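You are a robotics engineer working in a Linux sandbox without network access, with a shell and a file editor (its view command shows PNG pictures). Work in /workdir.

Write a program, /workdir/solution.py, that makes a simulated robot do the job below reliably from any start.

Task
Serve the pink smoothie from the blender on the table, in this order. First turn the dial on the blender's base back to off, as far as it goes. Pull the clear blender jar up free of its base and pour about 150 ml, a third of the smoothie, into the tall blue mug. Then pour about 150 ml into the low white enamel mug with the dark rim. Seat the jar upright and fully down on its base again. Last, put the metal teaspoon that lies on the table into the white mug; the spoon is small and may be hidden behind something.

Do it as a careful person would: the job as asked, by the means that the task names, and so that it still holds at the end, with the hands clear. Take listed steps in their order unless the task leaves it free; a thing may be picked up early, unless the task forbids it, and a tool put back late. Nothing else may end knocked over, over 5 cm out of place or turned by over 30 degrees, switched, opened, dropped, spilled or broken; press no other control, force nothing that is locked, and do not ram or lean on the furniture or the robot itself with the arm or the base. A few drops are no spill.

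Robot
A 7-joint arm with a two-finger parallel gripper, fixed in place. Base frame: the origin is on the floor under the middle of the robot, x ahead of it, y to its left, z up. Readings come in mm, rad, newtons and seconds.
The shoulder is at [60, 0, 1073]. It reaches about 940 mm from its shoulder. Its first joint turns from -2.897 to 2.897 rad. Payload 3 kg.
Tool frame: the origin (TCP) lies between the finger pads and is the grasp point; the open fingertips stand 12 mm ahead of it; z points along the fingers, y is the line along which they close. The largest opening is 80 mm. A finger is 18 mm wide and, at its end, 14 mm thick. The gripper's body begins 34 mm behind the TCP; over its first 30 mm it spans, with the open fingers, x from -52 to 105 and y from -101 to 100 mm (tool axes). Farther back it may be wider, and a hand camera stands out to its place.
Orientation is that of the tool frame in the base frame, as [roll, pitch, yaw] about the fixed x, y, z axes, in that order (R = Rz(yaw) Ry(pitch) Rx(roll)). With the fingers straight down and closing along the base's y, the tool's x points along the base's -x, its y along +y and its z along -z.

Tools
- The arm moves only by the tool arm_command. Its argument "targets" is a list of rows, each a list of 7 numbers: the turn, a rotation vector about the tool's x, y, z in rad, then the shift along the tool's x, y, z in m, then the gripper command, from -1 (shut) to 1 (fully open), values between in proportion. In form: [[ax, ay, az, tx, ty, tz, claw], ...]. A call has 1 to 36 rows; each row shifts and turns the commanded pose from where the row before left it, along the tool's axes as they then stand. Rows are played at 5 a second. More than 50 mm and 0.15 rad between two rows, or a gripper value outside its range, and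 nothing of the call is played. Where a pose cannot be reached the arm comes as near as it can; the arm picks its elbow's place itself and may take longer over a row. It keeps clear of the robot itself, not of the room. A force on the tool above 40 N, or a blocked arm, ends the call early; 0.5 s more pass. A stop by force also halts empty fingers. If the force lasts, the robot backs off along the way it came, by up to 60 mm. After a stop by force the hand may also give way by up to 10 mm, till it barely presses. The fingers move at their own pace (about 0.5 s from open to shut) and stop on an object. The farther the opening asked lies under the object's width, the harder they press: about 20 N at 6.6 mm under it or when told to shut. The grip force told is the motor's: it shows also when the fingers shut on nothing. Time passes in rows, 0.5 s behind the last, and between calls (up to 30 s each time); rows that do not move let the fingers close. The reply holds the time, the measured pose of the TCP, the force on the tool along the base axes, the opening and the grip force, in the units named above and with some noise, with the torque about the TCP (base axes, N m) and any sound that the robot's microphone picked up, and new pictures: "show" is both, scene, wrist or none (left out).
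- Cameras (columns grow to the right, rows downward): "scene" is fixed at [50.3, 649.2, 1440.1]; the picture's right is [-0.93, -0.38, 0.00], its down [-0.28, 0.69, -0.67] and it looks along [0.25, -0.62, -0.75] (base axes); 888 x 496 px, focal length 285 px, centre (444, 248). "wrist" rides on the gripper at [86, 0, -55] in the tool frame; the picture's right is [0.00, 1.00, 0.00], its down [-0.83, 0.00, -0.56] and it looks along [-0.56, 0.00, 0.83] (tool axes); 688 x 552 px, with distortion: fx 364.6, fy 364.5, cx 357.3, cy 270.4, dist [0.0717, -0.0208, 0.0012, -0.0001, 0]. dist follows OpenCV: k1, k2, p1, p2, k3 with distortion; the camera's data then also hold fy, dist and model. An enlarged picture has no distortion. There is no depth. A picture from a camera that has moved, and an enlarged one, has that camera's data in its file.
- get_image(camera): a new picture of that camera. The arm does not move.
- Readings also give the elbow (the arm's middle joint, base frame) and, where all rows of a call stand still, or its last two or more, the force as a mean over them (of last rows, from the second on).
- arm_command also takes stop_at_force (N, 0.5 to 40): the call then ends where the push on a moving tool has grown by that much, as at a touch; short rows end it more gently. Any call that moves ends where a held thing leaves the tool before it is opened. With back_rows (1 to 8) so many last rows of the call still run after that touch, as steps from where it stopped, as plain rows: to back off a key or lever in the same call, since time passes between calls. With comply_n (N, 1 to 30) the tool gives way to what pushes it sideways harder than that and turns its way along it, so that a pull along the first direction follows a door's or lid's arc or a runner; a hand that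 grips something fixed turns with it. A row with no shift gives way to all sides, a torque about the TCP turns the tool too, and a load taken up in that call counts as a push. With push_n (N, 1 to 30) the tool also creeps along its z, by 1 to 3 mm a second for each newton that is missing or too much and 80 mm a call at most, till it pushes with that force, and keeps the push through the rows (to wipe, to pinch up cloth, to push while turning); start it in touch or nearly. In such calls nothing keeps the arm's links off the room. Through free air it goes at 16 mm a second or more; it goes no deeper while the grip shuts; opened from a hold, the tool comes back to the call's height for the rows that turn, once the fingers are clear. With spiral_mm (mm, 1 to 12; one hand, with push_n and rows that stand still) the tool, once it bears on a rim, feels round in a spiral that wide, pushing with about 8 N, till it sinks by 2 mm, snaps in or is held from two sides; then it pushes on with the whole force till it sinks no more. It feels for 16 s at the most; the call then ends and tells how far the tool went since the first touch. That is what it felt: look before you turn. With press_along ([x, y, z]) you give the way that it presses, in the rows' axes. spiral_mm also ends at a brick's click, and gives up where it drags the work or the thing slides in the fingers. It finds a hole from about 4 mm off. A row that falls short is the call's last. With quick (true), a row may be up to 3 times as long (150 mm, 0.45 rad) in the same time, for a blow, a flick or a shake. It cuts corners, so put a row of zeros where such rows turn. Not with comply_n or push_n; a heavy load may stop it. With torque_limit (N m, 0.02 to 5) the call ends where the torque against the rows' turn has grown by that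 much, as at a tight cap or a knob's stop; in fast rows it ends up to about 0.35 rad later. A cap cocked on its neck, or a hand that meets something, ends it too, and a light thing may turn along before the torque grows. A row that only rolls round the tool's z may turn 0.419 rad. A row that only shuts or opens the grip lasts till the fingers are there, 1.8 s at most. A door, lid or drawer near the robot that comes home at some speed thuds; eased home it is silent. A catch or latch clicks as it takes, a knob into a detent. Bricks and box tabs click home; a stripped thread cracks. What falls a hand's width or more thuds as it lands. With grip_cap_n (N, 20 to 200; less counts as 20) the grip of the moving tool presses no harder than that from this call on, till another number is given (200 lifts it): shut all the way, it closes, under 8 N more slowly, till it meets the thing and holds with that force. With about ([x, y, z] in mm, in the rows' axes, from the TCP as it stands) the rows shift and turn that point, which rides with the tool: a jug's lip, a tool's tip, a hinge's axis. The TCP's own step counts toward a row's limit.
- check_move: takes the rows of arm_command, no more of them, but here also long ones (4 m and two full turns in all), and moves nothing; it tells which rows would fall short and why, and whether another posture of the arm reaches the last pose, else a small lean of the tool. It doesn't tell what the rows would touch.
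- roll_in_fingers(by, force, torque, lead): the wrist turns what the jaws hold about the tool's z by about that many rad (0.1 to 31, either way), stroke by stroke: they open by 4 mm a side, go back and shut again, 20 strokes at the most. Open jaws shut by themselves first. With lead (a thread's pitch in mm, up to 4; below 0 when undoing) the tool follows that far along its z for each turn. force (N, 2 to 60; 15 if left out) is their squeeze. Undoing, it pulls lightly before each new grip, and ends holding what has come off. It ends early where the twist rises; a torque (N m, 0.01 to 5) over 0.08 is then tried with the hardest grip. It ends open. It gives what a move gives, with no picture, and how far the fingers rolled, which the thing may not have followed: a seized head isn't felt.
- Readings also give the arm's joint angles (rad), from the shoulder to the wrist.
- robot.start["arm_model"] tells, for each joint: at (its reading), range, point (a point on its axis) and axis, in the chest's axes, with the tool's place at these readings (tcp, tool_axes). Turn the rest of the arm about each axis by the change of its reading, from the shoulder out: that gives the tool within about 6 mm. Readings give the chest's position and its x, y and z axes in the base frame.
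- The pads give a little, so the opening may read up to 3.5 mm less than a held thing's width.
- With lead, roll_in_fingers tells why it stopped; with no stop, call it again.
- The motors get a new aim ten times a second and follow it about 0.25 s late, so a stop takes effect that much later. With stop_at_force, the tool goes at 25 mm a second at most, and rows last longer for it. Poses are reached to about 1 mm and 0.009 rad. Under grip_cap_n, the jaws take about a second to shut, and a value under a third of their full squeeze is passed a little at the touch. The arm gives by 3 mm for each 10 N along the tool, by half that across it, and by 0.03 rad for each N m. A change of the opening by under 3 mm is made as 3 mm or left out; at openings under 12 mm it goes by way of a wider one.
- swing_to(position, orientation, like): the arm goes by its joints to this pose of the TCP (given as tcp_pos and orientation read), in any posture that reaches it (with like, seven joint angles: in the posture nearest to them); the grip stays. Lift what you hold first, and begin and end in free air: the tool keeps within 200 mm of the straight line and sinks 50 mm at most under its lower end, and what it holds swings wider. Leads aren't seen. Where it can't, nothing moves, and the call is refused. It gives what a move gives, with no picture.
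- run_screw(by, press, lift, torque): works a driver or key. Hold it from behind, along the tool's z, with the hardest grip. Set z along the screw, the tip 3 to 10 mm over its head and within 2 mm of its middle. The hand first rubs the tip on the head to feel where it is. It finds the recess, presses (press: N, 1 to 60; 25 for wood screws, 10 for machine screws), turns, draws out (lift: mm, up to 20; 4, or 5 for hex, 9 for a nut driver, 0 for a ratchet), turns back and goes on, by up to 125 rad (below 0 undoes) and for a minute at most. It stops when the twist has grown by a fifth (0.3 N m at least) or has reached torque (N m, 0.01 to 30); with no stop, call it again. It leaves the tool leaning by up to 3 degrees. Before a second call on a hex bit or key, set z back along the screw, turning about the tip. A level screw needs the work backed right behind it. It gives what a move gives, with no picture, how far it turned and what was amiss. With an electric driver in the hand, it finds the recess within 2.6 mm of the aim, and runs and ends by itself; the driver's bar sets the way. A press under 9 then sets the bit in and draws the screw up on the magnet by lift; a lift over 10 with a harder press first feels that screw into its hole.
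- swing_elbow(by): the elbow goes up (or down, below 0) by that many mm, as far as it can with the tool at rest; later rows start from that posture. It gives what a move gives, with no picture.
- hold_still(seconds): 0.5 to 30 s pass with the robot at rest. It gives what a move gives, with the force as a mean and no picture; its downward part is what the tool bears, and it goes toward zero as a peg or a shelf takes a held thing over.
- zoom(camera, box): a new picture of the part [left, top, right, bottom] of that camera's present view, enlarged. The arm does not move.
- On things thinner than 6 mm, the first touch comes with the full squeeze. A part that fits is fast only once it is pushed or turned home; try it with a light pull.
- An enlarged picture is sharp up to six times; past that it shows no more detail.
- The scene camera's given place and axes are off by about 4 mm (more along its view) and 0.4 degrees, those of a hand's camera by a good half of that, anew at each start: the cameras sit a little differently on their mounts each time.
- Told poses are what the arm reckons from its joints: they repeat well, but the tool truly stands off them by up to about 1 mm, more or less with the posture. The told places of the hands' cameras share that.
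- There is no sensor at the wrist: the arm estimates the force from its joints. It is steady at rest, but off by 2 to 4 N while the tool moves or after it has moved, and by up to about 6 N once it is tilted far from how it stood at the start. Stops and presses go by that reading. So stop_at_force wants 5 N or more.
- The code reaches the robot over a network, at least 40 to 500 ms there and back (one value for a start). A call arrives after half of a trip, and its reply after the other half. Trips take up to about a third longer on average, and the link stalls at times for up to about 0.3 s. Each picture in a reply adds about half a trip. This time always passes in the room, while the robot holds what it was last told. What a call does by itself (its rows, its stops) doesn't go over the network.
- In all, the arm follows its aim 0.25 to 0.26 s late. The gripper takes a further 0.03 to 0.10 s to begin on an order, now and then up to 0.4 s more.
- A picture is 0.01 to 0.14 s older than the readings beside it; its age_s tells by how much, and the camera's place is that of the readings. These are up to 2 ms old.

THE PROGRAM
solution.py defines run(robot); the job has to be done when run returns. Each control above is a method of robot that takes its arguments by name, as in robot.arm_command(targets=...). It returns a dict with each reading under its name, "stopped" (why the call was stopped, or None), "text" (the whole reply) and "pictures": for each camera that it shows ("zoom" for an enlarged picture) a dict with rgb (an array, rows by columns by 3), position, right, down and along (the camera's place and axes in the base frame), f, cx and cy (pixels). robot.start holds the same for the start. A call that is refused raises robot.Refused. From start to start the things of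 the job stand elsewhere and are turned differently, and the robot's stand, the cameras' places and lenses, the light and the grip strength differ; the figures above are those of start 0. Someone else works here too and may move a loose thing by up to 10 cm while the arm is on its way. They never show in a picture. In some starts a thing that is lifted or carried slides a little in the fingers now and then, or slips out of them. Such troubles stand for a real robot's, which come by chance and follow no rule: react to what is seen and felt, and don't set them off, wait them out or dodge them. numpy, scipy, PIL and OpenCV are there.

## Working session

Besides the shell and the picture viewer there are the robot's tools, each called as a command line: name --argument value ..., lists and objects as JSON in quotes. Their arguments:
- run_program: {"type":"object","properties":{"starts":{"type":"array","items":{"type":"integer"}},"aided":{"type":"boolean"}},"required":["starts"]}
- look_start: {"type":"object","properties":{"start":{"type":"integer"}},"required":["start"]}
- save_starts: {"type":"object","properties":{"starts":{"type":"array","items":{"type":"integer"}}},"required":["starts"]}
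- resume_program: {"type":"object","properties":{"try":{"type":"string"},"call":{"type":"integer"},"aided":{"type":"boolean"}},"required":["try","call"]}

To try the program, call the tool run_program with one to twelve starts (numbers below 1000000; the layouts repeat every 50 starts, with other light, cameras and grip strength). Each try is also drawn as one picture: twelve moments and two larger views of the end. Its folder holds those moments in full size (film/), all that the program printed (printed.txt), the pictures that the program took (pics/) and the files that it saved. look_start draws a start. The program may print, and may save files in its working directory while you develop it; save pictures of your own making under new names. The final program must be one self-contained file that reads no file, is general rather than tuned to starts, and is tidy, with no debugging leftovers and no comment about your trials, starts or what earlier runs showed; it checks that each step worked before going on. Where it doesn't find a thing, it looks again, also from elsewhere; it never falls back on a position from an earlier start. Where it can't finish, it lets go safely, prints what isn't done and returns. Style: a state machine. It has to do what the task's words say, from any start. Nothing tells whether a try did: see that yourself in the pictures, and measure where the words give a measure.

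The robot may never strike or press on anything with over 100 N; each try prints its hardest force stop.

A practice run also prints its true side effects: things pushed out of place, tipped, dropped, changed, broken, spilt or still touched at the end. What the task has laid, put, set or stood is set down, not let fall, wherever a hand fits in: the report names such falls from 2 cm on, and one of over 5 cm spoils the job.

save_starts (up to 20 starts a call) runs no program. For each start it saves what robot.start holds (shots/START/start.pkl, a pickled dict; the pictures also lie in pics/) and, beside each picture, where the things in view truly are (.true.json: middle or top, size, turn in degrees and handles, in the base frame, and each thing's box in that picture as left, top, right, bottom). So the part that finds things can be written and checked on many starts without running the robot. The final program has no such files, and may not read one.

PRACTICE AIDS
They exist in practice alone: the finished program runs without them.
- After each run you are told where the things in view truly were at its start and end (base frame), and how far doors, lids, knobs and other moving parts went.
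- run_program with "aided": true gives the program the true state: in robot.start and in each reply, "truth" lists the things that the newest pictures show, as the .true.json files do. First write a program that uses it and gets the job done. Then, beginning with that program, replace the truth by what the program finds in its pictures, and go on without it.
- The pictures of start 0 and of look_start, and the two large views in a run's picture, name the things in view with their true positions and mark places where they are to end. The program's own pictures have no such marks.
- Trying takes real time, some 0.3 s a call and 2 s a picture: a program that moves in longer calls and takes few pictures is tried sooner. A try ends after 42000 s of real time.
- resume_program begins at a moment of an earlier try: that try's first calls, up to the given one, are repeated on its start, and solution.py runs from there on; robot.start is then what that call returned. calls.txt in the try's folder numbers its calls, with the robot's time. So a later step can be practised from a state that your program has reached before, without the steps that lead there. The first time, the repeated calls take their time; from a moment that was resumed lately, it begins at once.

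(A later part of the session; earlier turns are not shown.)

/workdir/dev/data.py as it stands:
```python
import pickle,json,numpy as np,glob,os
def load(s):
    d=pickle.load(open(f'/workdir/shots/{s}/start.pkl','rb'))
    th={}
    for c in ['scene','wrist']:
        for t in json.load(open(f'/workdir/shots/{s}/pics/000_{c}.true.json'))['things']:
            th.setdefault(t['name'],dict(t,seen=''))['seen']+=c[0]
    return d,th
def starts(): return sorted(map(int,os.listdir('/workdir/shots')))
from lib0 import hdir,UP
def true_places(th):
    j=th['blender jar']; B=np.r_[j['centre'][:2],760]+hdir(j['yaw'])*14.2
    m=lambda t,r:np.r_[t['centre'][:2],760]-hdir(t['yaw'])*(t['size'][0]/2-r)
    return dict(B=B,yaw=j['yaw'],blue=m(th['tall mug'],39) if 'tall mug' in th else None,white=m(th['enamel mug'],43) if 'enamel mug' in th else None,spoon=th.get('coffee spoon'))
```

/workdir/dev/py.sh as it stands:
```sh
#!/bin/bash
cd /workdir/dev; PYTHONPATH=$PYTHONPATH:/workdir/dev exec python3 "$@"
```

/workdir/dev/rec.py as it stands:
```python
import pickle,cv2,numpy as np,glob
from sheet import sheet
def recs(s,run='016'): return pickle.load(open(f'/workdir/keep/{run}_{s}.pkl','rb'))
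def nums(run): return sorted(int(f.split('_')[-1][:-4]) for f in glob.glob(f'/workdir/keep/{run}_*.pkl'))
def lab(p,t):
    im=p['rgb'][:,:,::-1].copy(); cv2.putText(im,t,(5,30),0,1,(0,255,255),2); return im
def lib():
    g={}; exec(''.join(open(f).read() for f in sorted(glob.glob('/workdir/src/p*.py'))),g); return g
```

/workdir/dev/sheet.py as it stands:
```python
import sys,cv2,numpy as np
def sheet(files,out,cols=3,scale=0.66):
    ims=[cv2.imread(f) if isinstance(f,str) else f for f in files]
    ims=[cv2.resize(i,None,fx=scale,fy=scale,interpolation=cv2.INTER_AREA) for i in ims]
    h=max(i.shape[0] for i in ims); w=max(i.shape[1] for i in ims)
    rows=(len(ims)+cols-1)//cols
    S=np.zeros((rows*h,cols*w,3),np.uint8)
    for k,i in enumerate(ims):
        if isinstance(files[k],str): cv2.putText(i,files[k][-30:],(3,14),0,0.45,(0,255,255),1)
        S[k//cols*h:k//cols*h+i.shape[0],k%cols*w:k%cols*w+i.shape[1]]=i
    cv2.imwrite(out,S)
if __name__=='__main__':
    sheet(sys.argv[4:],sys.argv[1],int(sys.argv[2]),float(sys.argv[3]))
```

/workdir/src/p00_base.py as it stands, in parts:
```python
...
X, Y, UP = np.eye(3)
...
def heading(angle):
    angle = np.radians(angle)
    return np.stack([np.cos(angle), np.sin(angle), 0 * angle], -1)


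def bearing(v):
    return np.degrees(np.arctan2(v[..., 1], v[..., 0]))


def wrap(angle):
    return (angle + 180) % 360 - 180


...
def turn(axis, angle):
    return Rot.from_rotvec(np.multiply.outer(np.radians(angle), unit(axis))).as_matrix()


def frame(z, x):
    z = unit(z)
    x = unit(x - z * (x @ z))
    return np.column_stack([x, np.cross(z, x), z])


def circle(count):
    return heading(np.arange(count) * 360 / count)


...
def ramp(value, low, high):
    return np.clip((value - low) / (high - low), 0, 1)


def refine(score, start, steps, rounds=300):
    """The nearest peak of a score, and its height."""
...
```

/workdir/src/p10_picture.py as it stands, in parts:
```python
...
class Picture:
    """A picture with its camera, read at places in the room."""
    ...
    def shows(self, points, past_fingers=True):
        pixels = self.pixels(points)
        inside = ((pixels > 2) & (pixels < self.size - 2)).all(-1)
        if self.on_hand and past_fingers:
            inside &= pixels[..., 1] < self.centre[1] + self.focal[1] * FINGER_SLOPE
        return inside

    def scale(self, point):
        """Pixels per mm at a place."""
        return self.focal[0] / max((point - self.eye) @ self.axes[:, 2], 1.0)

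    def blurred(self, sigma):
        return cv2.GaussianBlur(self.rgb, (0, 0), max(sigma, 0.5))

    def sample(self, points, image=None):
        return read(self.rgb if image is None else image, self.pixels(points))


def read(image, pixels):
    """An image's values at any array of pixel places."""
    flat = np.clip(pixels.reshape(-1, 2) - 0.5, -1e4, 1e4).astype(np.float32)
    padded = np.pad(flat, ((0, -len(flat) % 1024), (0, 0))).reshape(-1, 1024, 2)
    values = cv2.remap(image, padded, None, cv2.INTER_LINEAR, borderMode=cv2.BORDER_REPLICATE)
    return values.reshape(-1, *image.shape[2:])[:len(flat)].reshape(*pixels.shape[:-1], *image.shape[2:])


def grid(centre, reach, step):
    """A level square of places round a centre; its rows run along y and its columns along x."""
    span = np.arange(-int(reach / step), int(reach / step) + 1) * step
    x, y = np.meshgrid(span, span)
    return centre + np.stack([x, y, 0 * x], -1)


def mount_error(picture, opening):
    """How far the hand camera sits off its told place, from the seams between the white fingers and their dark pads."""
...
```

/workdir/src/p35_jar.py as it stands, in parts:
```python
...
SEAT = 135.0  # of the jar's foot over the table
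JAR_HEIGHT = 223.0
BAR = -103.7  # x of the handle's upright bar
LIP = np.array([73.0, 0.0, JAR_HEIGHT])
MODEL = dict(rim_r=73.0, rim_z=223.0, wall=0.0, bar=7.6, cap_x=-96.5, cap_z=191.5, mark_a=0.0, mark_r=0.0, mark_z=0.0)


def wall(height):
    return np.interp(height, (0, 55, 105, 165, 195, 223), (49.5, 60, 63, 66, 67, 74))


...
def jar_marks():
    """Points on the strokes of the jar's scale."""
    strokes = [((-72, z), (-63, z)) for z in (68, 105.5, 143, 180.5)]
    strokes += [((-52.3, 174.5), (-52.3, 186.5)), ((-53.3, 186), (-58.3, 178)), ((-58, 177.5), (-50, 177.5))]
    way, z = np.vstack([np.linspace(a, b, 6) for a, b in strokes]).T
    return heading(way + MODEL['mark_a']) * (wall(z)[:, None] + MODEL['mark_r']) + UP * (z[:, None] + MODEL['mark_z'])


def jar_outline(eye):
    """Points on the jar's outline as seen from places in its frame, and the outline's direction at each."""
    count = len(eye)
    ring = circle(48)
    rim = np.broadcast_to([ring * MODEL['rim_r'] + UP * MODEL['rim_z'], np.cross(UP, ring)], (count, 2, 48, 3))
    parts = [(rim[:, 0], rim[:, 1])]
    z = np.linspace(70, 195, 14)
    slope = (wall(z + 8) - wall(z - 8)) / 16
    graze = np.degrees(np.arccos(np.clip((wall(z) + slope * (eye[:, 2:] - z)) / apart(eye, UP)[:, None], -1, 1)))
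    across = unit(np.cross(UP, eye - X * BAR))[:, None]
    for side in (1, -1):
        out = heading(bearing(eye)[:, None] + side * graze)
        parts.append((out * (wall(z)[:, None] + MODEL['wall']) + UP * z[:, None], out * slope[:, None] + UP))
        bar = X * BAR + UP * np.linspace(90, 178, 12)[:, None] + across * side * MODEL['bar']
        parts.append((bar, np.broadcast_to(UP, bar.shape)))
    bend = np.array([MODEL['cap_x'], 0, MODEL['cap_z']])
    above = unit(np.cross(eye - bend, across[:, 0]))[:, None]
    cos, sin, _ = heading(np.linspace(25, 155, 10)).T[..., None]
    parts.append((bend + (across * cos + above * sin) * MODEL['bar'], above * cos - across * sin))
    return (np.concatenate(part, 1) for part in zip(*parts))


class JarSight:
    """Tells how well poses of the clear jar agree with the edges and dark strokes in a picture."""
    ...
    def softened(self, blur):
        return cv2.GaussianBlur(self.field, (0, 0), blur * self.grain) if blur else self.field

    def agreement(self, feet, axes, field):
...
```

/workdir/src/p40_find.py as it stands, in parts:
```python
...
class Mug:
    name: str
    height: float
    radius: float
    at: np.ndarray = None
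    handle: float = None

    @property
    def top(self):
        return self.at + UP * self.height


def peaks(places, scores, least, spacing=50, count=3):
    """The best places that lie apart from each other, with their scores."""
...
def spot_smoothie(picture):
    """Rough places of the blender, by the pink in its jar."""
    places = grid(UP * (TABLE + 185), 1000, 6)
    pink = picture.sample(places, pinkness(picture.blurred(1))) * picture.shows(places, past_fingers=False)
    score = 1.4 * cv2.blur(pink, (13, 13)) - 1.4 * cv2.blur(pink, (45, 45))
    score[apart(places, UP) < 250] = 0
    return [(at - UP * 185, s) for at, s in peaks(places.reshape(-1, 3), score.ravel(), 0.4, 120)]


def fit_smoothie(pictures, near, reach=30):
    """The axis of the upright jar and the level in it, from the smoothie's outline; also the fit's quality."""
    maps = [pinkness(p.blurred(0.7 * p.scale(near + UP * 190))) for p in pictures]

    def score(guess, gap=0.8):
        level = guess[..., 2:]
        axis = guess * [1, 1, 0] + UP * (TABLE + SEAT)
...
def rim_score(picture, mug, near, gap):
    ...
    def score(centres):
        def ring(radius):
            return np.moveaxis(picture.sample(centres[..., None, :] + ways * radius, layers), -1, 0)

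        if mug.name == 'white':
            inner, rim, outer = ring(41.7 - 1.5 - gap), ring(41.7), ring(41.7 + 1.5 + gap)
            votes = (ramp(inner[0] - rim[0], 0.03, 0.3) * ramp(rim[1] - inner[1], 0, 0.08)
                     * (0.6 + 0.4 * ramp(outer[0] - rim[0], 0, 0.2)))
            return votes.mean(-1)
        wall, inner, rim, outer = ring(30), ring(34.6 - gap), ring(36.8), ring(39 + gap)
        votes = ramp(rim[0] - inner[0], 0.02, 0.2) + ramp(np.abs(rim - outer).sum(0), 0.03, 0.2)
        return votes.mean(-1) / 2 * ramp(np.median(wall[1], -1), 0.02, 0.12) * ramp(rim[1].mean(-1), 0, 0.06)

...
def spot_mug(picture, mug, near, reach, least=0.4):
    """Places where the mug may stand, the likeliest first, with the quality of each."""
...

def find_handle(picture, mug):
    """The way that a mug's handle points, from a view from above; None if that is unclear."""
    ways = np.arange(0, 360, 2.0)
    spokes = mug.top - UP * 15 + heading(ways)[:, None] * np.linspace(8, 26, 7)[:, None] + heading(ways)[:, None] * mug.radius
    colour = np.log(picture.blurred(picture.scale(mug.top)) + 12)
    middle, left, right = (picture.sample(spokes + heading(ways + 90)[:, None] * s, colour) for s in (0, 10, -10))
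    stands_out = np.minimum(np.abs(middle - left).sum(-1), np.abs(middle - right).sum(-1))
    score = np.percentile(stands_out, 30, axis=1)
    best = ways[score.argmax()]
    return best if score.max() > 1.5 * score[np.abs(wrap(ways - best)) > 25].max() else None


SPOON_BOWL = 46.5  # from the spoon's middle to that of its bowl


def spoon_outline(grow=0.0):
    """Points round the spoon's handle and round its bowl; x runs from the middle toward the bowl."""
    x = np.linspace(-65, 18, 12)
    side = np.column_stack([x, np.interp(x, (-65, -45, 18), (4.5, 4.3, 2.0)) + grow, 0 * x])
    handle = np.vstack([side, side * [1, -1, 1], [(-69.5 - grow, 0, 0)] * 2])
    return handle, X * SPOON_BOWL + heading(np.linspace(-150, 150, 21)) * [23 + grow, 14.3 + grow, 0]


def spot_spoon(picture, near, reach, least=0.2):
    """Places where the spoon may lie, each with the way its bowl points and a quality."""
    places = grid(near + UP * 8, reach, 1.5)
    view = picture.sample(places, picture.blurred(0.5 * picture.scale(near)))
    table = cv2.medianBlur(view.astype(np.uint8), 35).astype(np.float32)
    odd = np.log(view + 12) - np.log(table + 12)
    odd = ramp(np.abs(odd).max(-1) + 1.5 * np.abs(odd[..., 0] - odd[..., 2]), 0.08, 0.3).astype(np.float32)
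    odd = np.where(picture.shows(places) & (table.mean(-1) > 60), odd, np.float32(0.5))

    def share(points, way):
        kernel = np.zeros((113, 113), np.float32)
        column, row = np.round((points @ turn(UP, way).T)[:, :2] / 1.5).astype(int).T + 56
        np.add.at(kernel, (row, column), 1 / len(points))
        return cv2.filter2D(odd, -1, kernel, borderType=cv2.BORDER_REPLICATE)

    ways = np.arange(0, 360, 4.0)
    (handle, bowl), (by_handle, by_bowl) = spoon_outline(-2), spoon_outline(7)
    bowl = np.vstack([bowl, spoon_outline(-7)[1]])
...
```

View /workdir/tmp/a.jpg

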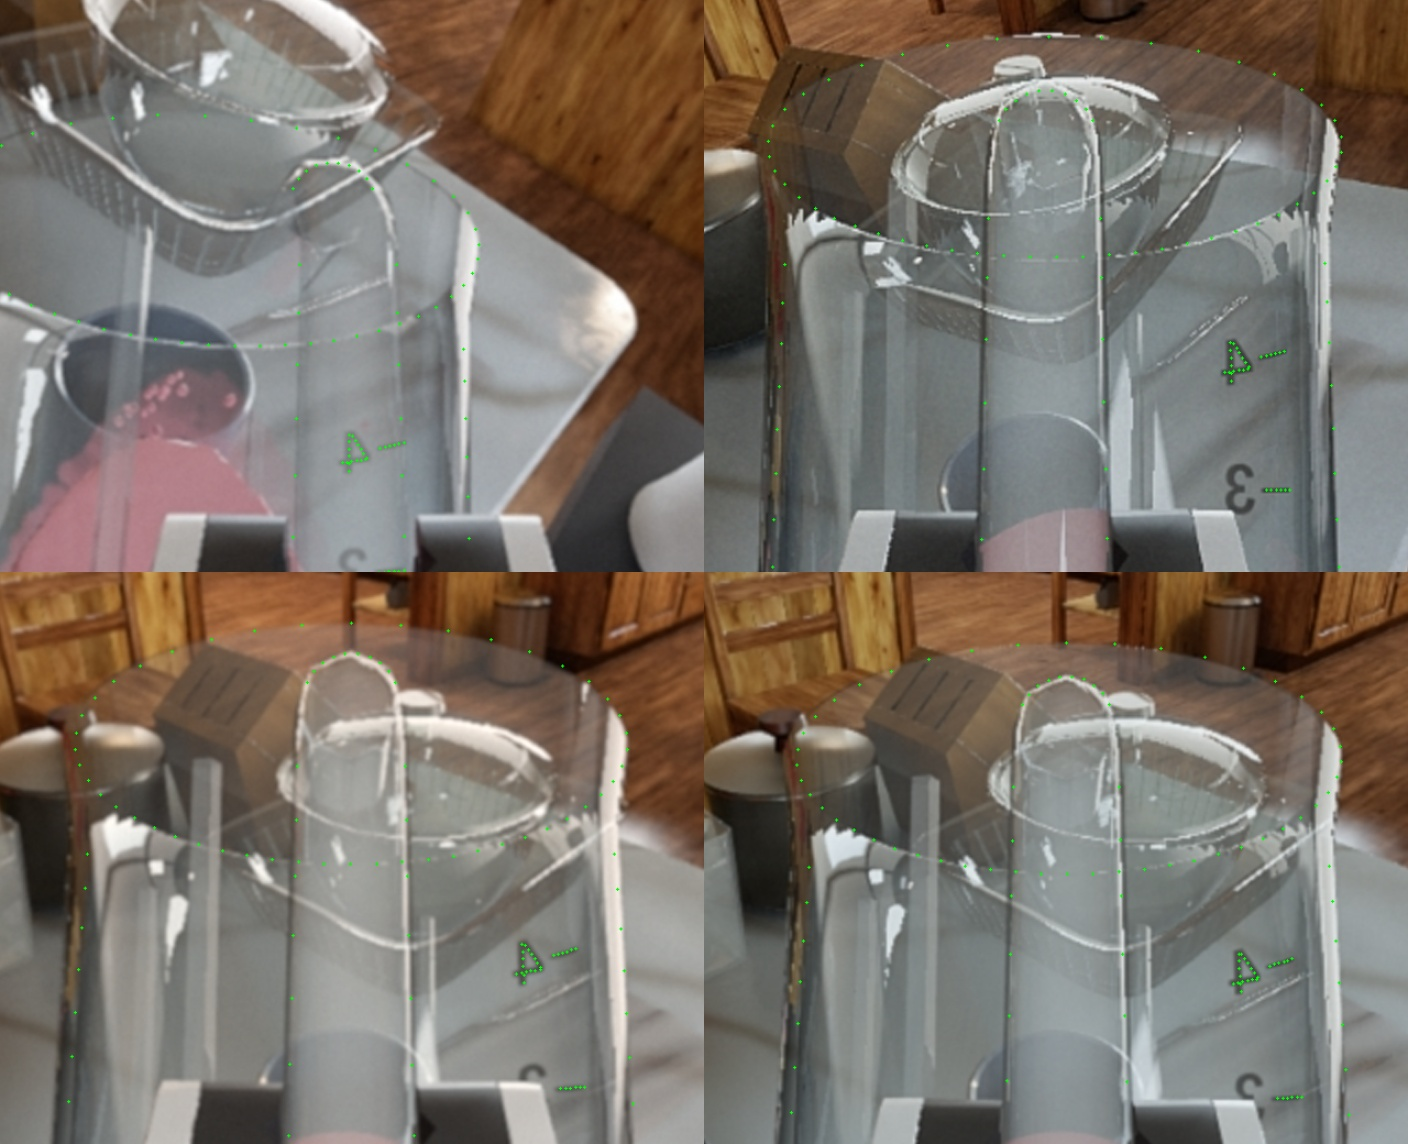

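```bash
cd /workdir; for s in 0 100 250 200; do echo == $s; grep -v swing runs/016_start$s/log.txt | cut -c1-150 | grep -v "^{" ; done
```

```text
== 0
shut 20.6 tilt 0.0 [ 31.8   0.2   0.2 127.8   0. ] o [-0. -0. -0.] e 0.4 F [-4.3, -0.5, -0.2] 16.0 19.9
lifted 27.3 tilt 27.3 [ 42.2  22.1  25.5 134.8  -1.2] o [34. 41. 74.] e 9.4 F [-3.1, 0.9, -10.8] 16.0 19.9
over blue 33.1 tilt 67.5 [ 56.2 -21.5  -0.1 127.4   8.2] o [-347.  -40.   38.] e 0.5 F [-2.7, -0.4, -10.1] 16.0 19.8
blue ready 36.3 tilt 64.9 [ 58.  -21.5  -0.6 127.4   9. ] o [-322.  -33.   -8.] e 0.2 F [-4.2, 0.1, -8.5] 15.7 19.8
blue flow 40.1 tilt 72.1 [ 58.1 -21.2  -0.3 127.4   9. ] o [-319.  -34.   14.] e 0.3 F [-2.8, -0.7, -9.0] 15.7 20.2
blue end 43.4 tilt 74.3 [ 57.9 -21.1  -0.2 127.8   9. ] o [-321.  -36.   22.] e 0.5 F [-2.0, 1.0, -8.7] 15.7 19.9
blue end 45.9 tilt 74.3 [ 57.4 -20.8  -0.2 127.6   8.7] o [-321.  -35.   22.] e 0.4 F [-3.2, 0.1, -7.7] 15.7 20.3
blue back 48.7 tilt 66.4 [ 57.5 -19.9   0.4 127.7   8.4] o [-317.  -33.    5.] e 0.4 F [-3.5, -1.0, -7.3] 15.7 19.6
over white 53.5 tilt 60.9 [ 58.2 -21.1   0.2 127.1   8.8] o [-413.  138.   69.] e 0.4 F [-3.5, -2.5, -8.0] 15.7 19.8
white ready 56.3 tilt 68.1 [ 58.2 -20.6   0.4 127.6   8.6] o [-414.  136.  -32.] e 0.4 F [-2.8, -1.9, -8.1] 15.7 19.5
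white flow 59.8 tilt 72.9 [ 53.7 -21.6  -0.  128.2   8.8] o [-406.  132.  -20.] e 0.4 F [-2.8, -0.7, -8.2] 15.7 19.8
white end 63.0 tilt 70.4 [ 45.3 -22.    0.4 130.    9.4] o [-395.  132.  -21.] e 0.4 F [-2.3, -1.0, -8.4] 15.7 19.8
white end 65.7 tilt 72.1 [ 38.3 -22.9   0.3 131.1   9.5] o [-398.  131.  -17.] e 0.4 F [-4.1, -0.2, -7.9] 15.7 20.4
white end 68.1 tilt 71.4 [ 31.3 -23.    1.1 132.4   9.5] o [-398.  133.  -18.] e 0.5 F [-1.2, 0.0, -8.1] 15.7 20.1
white back 71.0 tilt 66.2 [ 25.9 -24.2   0.3 133.5   9.5] o [-404.  131.  -30.] e 0.4 F [-1.7, -1.7, -8.1] 15.7 20.1
above seat 77.1 tilt 59.8 [ 59.6 -22.1  -1.5 127.1  10.6] o [-39.  97.  81.] e 0.3 F [-3.2, 0.3, -7.9] 15.7 19.8
seated 85.1 tilt 1.1 [ 43.9 -14.9   4.1 130.   11.6] o [-1.  0.  1.] e 0.3 F [-4.8, 0.4, -0.3] 15.7 19.9
== 100
shut 10.7 tilt 0.0 [ 31.9  -0.3   0.  124.5  -1.1] o [-1. -0. -0.] e 0.4 F [-0.3, 6.1, 0.0] 16.0 30.8
lifted 17.8 tilt 29.8 [ 43.   23.7  27.7 132.8  -1.3] o [41. 44. 79.] e 10.8 F [0.4, 3.9, -10.0] 16.0 31.0
over blue 24.3 tilt 68.3 [ 56.8 -23.7  -0.6 124.5   3.6] o [-349.  -42.   44.] e 0.3 F [-0.9, 0.7, -11.2] 16.0 31.0
blue ready 27.8 tilt 63.2 [ 57.7 -21.2   0.9 123.4   4.2] o [-317.  -34.   -9.] e 0.3 F [-2.1, -0.1, -10.9] 16.0 30.9
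blue flow 32.0 tilt 72.8 [ 57.1 -22.9  -0.2 123.6   3.7] o [-322.  -36.   17.] e 0.4 F [0.8, 1.4, -10.1] 16.0 31.1
blue end 35.5 tilt 75.2 [ 57.1 -22.7  -0.1 124.    3.4] o [-321.  -34.   25.] e 0.4 F [-0.8, 1.5, -11.5] 16.0 30.6
blue end 38.2 tilt 75.3 [ 57.4 -21.9   0.5 123.6   3.6] o [-319.  -33.   25.] e 0.4 F [-1.5, 0.9, -11.3] 16.0 31.0
blue back 41.3 tilt 67.0 [ 57.4 -21.7   0.6 124.2   3.7] o [-319.  -34.    7.] e 0.4 F [-0.1, 2.8, -9.9] 16.0 31.1
over white 46.1 tilt 60.1 [ 57.1 -23.   -0.3 124.7   3.8] o [-412.  133.   67.] e 0.2 F [0.4, 1.6, -9.1] 16.0 31.1
white ready 49.2 tilt 69.3 [ 57.6 -22.    0.4 124.    4.1] o [-415.  138.  -29.] e 0.4 F [1.0, 4.2, -8.5] 16.0 31.5
white flow 52.9 tilt 76.7 [ 57.2 -23.   -0.1 123.6   3.7] o [-414.  135.  -12.] e 0.4 F [0.3, 2.5, -7.7] 16.0 30.9
white end 56.4 tilt 78.9 [ 57.3 -22.2   0.1 124.6   3.6] o [-414.  137.   -5.] e 0.3 F [0.5, 3.9, -7.9] 16.0 30.9
white end 59.0 tilt 79.0 [ 57.  -22.5   0.1 123.9   3.8] o [-413.  135.   -4.] e 0.5 F [-2.1, 2.9, -6.9] 15.7 31.1
white back 62.1 tilt 71.2 [ 56.9 -23.1  -0.5 124.2   3.9] o [-416.  136.  -22.] e 0.4 F [2.5, 1.8, -6.2] 15.7 30.5
above seat 68.6 tilt 30.2 [ 57.4 -22.8  -0.1 124.1   3.4] o [42. 46. 80.] e 0.6 F [-0.1, 2.4, -7.2] 15.7 31.0
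seated 77.1 tilt 7.1 [ 44.3 -19.4   9.1 117.8   2.8] o [-5. 22.  5.] e 6.0 F [-4.8, 4.5, 7.6] 15.7 30.8
== 250
shut 11.9 tilt 0.0 [ 31.9   0.1   0.3 122.    0.9] o [-0.  0. -0.] e 0.4 F [-0.6, 4.2, -2.9] 15.9 31.4
lifted 19.6 tilt 33.4 [ 44.   26.2  31.5 133.6  -0. ] o [49. 48. 84.] e 14.4 F [-1.1, 5.5, -14.8] 15.9 31.7
== 200
shut 11.6 tilt 0.0 [ 32.1   0.6   0.1 127.6  -2.3] o [-2. -0. -0.] e 0.5 F [0.4, 1.1, 2.9] 15.8 43.2
STOP stopped in row 8: the held thing left the tool; the commanded pose is now the measured one
lifted 18.9 tilt 28.6 [ 60.1  -7.3  -0.7 146.3  28.4] o [-19.   2.  25.] e 0.6 F [-0.5, 0.3, 5.5] 0.0 33.0
```

```bash
cd /workdir/dev; cat > /tmp/t.py <<'E'
from rec import *
ims=[]
for s in (0,100,150):
    R=recs(s)
    ims+=[lab(p,f'{s} {t}') for t,p,x in R if t in('shut','lifted','over blue','above seat')]
sheet(ims,'../tmp/a.jpg',4,.6)
E
./py.sh /tmp/t.py
```

```text
(no output)
```

View /workdir/tmp/a.jpg

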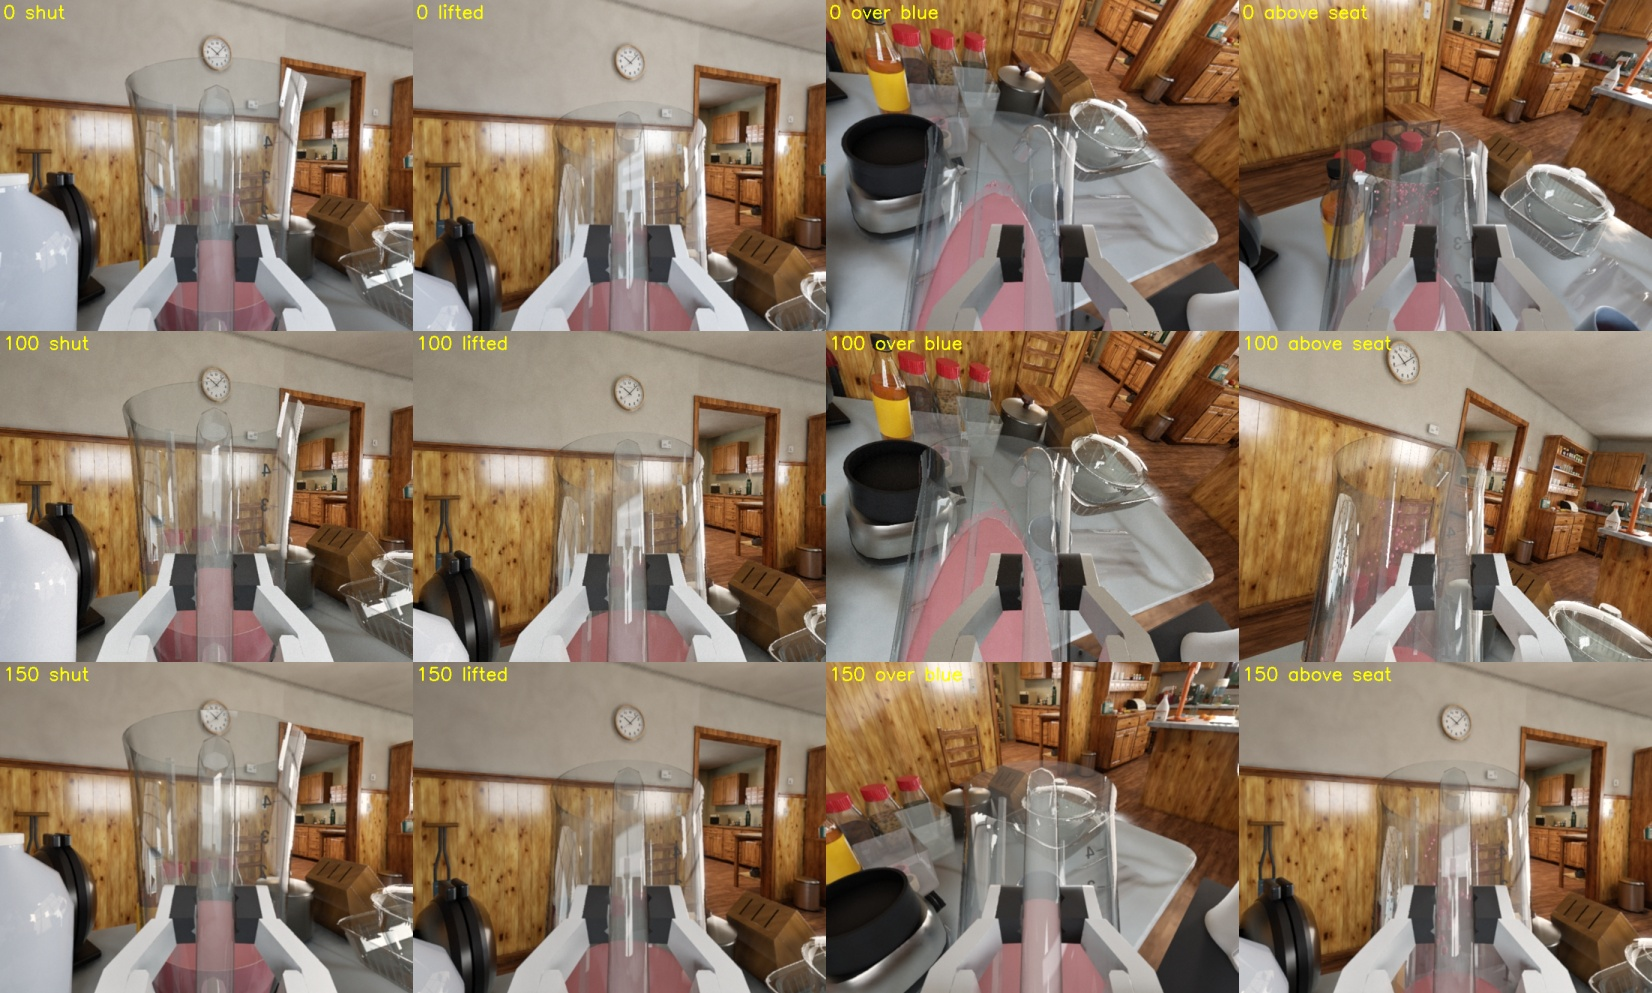

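```bash
cd /workdir; python3 - <<'E'
import re
p='src/p35_jar.py'; s=open(p).read()
s=s.replace("MODEL = dict(rim_r=73.0, rim_z=223.0, wall=0.0, bar=7.6, cap_x=-96.5, cap_z=191.5, mark_a=0.0, mark_r=0.0, mark_z=0.0)\n","")
s=s.replace("BAR = -103.7  # x of the handle's upright bar\n","BAR, BAR_RADIUS = -103.7, 7.5  # the handle's upright bar\n")
s=s.replace("heading(way + MODEL['mark_a']) * (wall(z)[:, None] + MODEL['mark_r']) + UP * (z[:, None] + MODEL['mark_z'])","heading(way) * (wall(z)[:, None] + 0.6) + UP * z[:, None]")
s=s.replace("ring * MODEL['rim_r'] + UP * MODEL['rim_z']","ring * 72.7 + UP * JAR_HEIGHT")
s=s.replace("(wall(z)[:, None] + MODEL['wall'])","wall(z)[:, None]").replace("MODEL['bar']","BAR_RADIUS").replace("np.array([MODEL['cap_x'], 0, MODEL['cap_z']])","np.array([-96.3, 0, 191.9])")
open(p,'w').write(s)

p='src/p40_find.py'; s=open(p).read()
s=s.replace("ring(41.7 - 1.5 - gap), ring(41.7), ring(41.7 + 1.5 + gap)","ring(41.2 - gap), ring(42.5), ring(43.8 + gap)")
s=s.replace("ring(30), ring(34.6 - gap), ring(36.8), ring(39 + gap)","ring(30), ring(35.4 - gap), ring(37.3), ring(39.3 + gap)")
a=s.index("def find_handle"); b=s.index("SPOON_BOWL =")
s=s[:a]+'''def find_handle(picture, mug):
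    """The way that a mug's handle points, from a view from above; None if that is unclear."""
    ways = np.arange(0, 360, 1.0)
    spokes = mug.top - UP * 15 + heading(ways)[:, None] * np.linspace(49, 65, 9)[:, None]
    across = heading(ways + 90)[:, None]
    colour = np.log(picture.blurred(0.5 * picture.scale(mug.top)) + 12)
    sides = [np.abs(picture.sample(spokes + across * side * (mug.handle_width / 2 - 1.5), colour)
                    - picture.sample(spokes + across * side * (mug.handle_width / 2 + 1.5), colour)).sum(-1)
             for side in (1, -1)]
    score = np.sqrt(np.minimum(*sides)).mean(1)
    best = ways[score.argmax()]
    return best if score.max() > 1.2 * score[np.abs(wrap(ways - best)) > 20].max() else None


def clutter(pictures, places, near):
    """How little places look like the bare table that lies round another place: 0 if bare, 1 if not or unseen."""
    least = np.ones(places.shape[:-1])
    for picture in pictures:
        light = np.log(picture.blurred(1.2).mean(-1) + 12)
        edges = np.hypot(*np.gradient(light)).astype(np.float32)
        around = near + circle(48) * np.array([70, 100, 130])[:, None, None]
        around = around[picture.shows(around)]
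        if len(around) > 40:
            off = np.abs(picture.sample(places, light) - np.percentile(picture.sample(around, light), 65))
            odd = np.maximum(ramp(off, 0.45, 0.8), ramp(picture.sample(places, cv2.dilate(edges, None)), 0.025, 0.06))
            least = np.where(picture.shows(places), np.minimum(least, odd), least)
    return least


def dial_pose(blender, way, out=0.0):
    """The middle of the ridge on the dial; x is to the right as seen from the front, and z out of its face."""
    axes = turn(UP, way) @ frame(turn(Y, -5.2) @ X, Y)
    return blender + heading(way) * (102 + np.asarray(out)[..., None]) + UP * 62.1, axes


def spot_knob(pictures, blender):
    """Ways that the dark dial may face, the likeliest first."""
    ways = np.arange(0, 360, 2.0)
    at, axes = dial_pose(blender, ways)
    best = np.zeros(len(ways))
    for picture in pictures:
        light = np.log(picture.blurred(picture.scale(blender)).mean(-1) + 20)
        knob, left, right = (
            picture.sample(at[:, None] + np.array(list(product(xs, [6], (-4, -9, -14)))) @ axes.transpose(0, 2, 1), light)
            for xs in ((-11, 0, 11), (-27, -33), (27, 33)))
        score = np.minimum(left.mean(1), right.mean(1)) - knob.mean(1)
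        seen = picture.shows(at) & (np.abs(wrap(ways - bearing(picture.eye - blender))) < 70)
        best = np.maximum(best, score * seen)
    return [bearing(way) for way, _ in peaks(heading(ways), best, 0.15, 0.4)]


def fit_dial(picture, blender, way):
    """The way that the dial faces, how far it stands out, its turn from off, by its red mark; also the fit's quality."""
    red, green, blue = np.moveaxis(picture.blurred(0.4 * picture.scale(dial_pose(blender, way)[0])), -1, 0)
    redness = ramp((red - np.maximum(green, blue)) / (red + 40), 0.05, 0.45).astype(np.float32)
    stroke = np.linspace(Y * 6, Y * 16, 6)
    around = np.vstack([stroke + X * 2.5, stroke - X * 2.5, [Y * 3, Y * 19] * 3])

    def score(guess, image=redness):
        at, axes = dial_pose(blender, guess[..., 0], guess[..., 1])
        axes = np.swapaxes(axes @ turn(UP, -guess[..., 2]), -1, -2)
        on, off = (picture.sample(at[..., None, :] + points @ axes, image).mean(-1) for points in (stroke, around))
        return on - off - 0.001 * guess[..., 1] ** 2

    guesses = np.array(list(product(way + np.arange(-14, 14, 0.5), range(-4, 5, 2), range(-10, 91, 5))))
    best, quality = refine(score, guesses[score(guesses).argmax()], [0.4, 1, 3])
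    return *best, quality


def spot_jar_handle(pictures, blender):
    """Ways that the standing jar may face (away from its handle), the likeliest first."""
    ways = np.arange(0, 360, 1.0)
    feet = np.tile(blender + UP * SEAT, (len(ways), 1))
    sights = [JarSight(picture, blender + UP * 280) for picture in pictures]
    score = sum(sight.agreement(feet, turn(UP, ways), sight.softened(1.0)) for sight in sights)
    return [(bearing(way), s) for way, s in peaks(heading(ways), score - np.median(score), 0.0, 0.4)]


'''+s[b:]
s=s.replace("    radius: float\n","    radius: float\n    handle_width: float\n")
open(p,'w').write(s)
E
cd dev; cat > v8.py <<'E'
from rec import *
import time
globals().update(lib())
from data import true_places
np.set_printoptions(suppress=True,precision=1,linewidth=200)
ims=[]
for s in nums('017'):
    D={t:(p,T) for t,p,T in recs(s,'017')}; T=D['scene'][1]; L=true_places(T); E=mount_error(Picture(D['over0'][0]),80)
    P=lambda t:Picture(D[t][0],True,E); o=f'{s:2d}'
    for mug in (Mug('blue',125,39,10),Mug('white',80,43,12.6)):
        f=spot_mug(P(mug.name+'z'),mug,L[mug.name],60); mug.at=f[0][0]; h=find_handle(P(mug.name+'z'),mug); th=T['tall mug' if mug.name=='blue' else 'enamel mug']['yaw']
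        g=spot_mug(P('over-65'),mug,L[mug.name],60,.2)
        o+=f' {mug.name} {(f[0][0]-L[mug.name])[:2]} {f[0][1]:.2f} {g[0][1] if g else 0:.2f} h {h is not None and wrap(h-th)}'
    B,lv,q=fit_smoothie([P(t) for t in ('over0z','over-65z','dialB')],L['B'],15)
    ks=spot_knob([P('over0z'),P('over-65z')],B); o+=f" knob {wrap(np.array(ks)-L['yaw']+90)}"
    w,out,ang,q=fit_dial(P('dialz'),B,ks[0]); o+=f" dial {wrap(w-L['yaw']+90):.1f} {out:.1f} {ang:.1f} {q:.2f} {dial_pose(B,w,out)[0]-dial_pose(L['B'],L['yaw']-90)[0]}"
    o+=' handle '+' '.join(f"{wrap(w-L['yaw']+30):.0f}/{q:.2f}" for w,q in spot_jar_handle([P('over0z'),P('over-65z')],B)[:2])
    print(o)
    if s in (1,5,12,13):
        g=grid(L['blue'],300,1.); c=clutter([P(t) for t in ('over0','over-65','over65','blue')],g,L['blue'])
        ims.append(np.hstack([P('over0').sample(g)[::-1,:,::-1],np.dstack([255-c*255]*3)[::-1]]).astype(np.uint8))
sheet(ims,'../tmp/a.jpg',2,.65)
E
./py.sh v8.py
```

```text
 1 blue [0.1 0.4] 0.89 0.90 h 1.0 white [0. 0.] 1.00 0.60 h 0.0 knob [   0. -144.] dial 0.8 -0.3 60.4 0.95 [1.4 0.2 0. ] handle -0/0.26 38/0.17
 2 blue [-0.  -0.6] 0.98 0.90 h 0.0 white [0.5 0.2] 1.00 0.51 h 2.0 knob [-2.] dial 0.5 -1.3 60.5 1.00 [1.4 2.  0. ] handle -0/0.41 28/0.13
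 3 blue [-0.8  1.1] 0.95 0.40 h -1.0 white [ 2.1 -1.2] 0.93 0.65 h 0.0 knob [2.] dial 0.6 -1.1 60.8 0.99 [1.  1.7 0. ] handle 1/0.45 34/0.13
 4 blue [0.1 1.2] 0.98 0.47 h False white [2.5 1.5] 1.00 0.56 h 67.0 knob [2.] dial 0.5 1.0 59.3 0.93 [2.7 1.1 0. ] handle -0/0.25 26/0.15
 5 blue [-0.8  0.6] 0.98 0.94 h 167.0 white [-1.  -0.5] 0.96 0.71 h -3.0 knob [2.] dial 0.9 -1.3 59.8 0.99 [1.  3.1 0. ] handle -0/0.25 42/0.13
 7 blue [2.1 1.2] 0.91 0.39 h -2.0 white [ 2.2 -1.6] 1.00 0.60 h 1.0 knob [   4. -110.] dial 0.5 -1.7 60.0 1.00 [ 0.9 -0.3  0. ] handle 44/0.21 -1/0.21
11 blue [-2.3  0.3] 0.97 0.92 h False white [ 2.2 -2. ] 1.00 0.56 h 2.0 knob [2.] dial -0.1 1.4 61.8 1.00 [ 1.8 -2.1  0. ] handle 1/0.26 33/0.20
12 blue [-0.3  0. ] 0.96 0.73 h 165.0 white [1.8 1.5] 1.00 0.84 h 2.0 knob [  -2. -112.] dial 1.3 -0.6 59.9 1.00 [ 3.4 -1.   0. ] handle 0/0.22 -25/0.13Traceback (most recent call last):
  File "/workdir/dev/v8.py", line 12, in <module>
    g=spot_mug(P('over-65'),mug,L[mug.name],60,.2)
  File "<string>", line 649, in spot_mug
  File "<string>", line 635, in score
  File "<string>", line 628, in ring
  File "<string>", line 132, in sample
  File "<string>", line 139, in read
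cv2.error: OpenCV(4.12.0) /io/opencv/modules/imgproc/src/imgwarp.cpp:1703: error: (-215:Assertion failed) !_map1.empty() in function 'remap'
```

View /workdir/tmp/a.jpg

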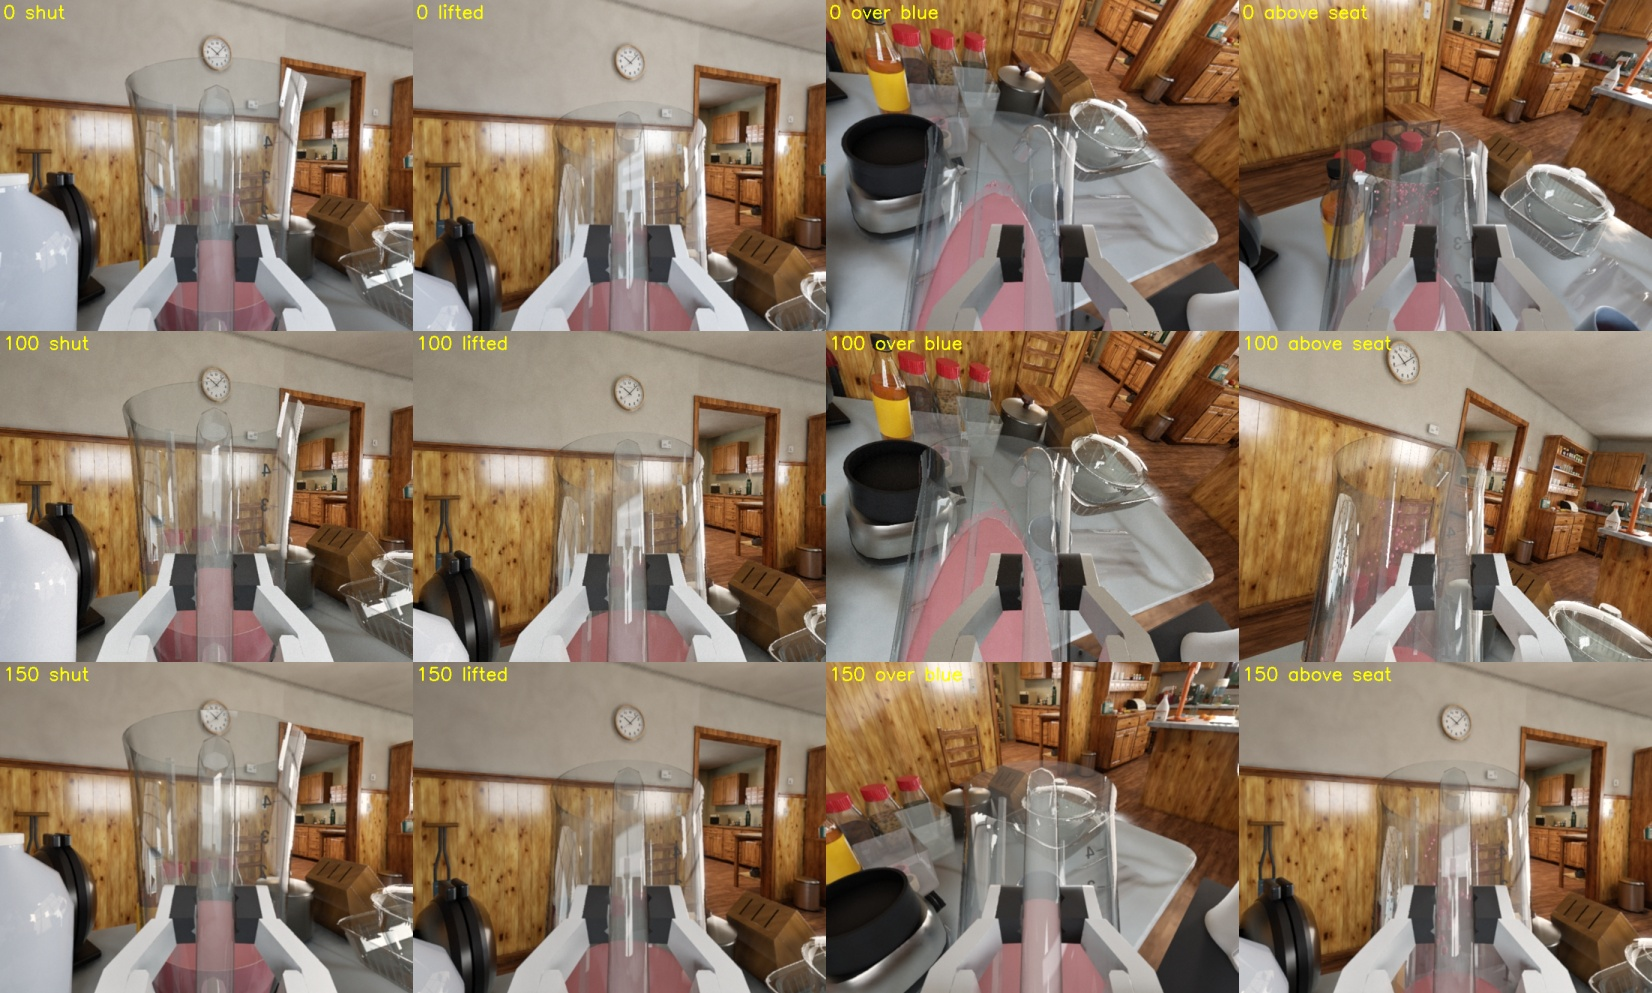

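```bash
cd /workdir; python3 - <<'E'
p='src/p10_picture.py'; s=open(p).read()
s=s.replace("(0, -len(flat) % 1024)","(0, 1024 - len(flat) % 1024)")
open(p,'w').write(s)
p='src/p40_find.py'; s=open(p).read()
a=s.index("    sides = [np.abs(picture"); b=s.index("def clutter")
s=s[:a]+'''    score = 1
    for side in (1, -1):
        inner, outer, farther = (picture.sample(spokes + across * side * (mug.handle_width / 2 + s), colour)
                                 for s in (-1.5, 1.5, 4.5))
        edge = np.abs(inner - outer).sum(-1) - np.abs(outer - farther).sum(-1)
        score = score * (ramp(edge, 0, 0.2) * ramp(inner.mean(-1), 3.9, 4.3)).mean(1)
    best = bearing((heading(ways) * (score[:, None] > 0.8 * score.max())).sum(0))
    return best if score.max() > 1.5 * score[np.abs(wrap(ways - best)) > 20].max() else None


'''+s[b:]
open(p,'w').write(s)
E
cd dev; ./py.sh v8.py && echo OK
```

```text
 1 blue [0.1 0.4] 0.89 0.90 h 1.5 white [0. 0.] 1.00 0.60 h 0.0 knob [   0. -144.] dial 0.8 -0.3 60.4 0.95 [1.4 0.2 0. ] handle -0/0.26 38/0.17
 2 blue [-0.  -0.6] 0.98 0.90 h 0.0 white [0.5 0.2] 1.00 0.51 h 1.0 knob [-2.] dial 0.5 -1.3 60.5 1.00 [1.4 2.  0. ] handle -0/0.41 28/0.13
 3 blue [-0.8  1.1] 0.95 0.40 h -0.5 white [ 2.1 -1.2] 0.93 0.65 h -0.5 knob [2.] dial 0.6 -1.1 60.8 0.99 [1.  1.7 0. ] handle 1/0.45 34/0.13
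 4 blue [0.1 1.2] 0.98 0.47 h 1.0 white [2.5 1.5] 1.00 0.56 h 0.0 knob [2.] dial 0.5 1.0 59.3 0.93 [2.7 1.1 0. ] handle -0/0.25 26/0.15
 5 blue [-0.8  0.6] 0.98 0.94 h False white [-1.  -0.5] 0.96 0.71 h -2.0 knob [2.] dial 0.9 -1.3 59.8 0.99 [1.  3.1 0. ] handle -0/0.25 42/0.13
 7 blue [2.1 1.2] 0.91 0.39 h -0.5 white [ 2.2 -1.6] 1.00 0.60 h 0.4999999999999716 knob [   4. -110.] dial 0.5 -1.7 60.0 1.00 [ 0.9 -0.3  0. ] handle 44/0.21 -1/0.21
11 blue [-2.3  0.3] 0.97 0.92 h False white [ 2.2 -2. ] 1.00 0.56 h 0.4999999999999716 knob [2.] dial -0.1 1.4 61.8 1.00 [ 1.8 -2.1  0. ] handle 1/0.26 33/0.20
12 blue [-0.3  0. ] 0.96 0.73 h False white [1.8 1.5] 1.00 0.84 h 1.0 knob [  -2. -112.] dial 1.3 -0.6 59.9 1.00 [ 3.4 -1.   0. ] handle 0/0.22 -25/0.13
13 blue [2.2 2.3] 0.96 0.00 h False white [ 2.9 -0.3] 1.00 0.68 h 1.0 knob [   4. -110.] dial 0.5 0.0 60.0 1.00 [ 0.4 -0.7  0. ] handle 0/0.18 96/0.11
19 blue [ 3.5 -0.4] 0.52 0.92 h -2.0 white [0.2 0.1] 1.00 0.49 h -0.5000000000000284 knob [2.] dial 0.2 -0.8 59.5 0.95 [2.1 0.1 0. ] handle -0/0.42 -24/0.12
22 blue [-2.9 -0.6] 0.79 0.00 h 0.5 white [ 0.1 -1.3] 0.99 0.73 h -1.5 knob [   0. -114.] dial 0.5 -0.5 60.6 0.91 [-0.3  1.1  0. ] handle -0/0.32 -25/0.12
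29 blue [ 0.1 -0.4] 0.95 0.91 h False white [0.  1.5] 1.00 0.84 h 0.0 knob [-2.] dial -0.1 -1.4 60.5 1.00 [0.9 1.5 0. ] handle -0/0.25 25/0.15
OK
```

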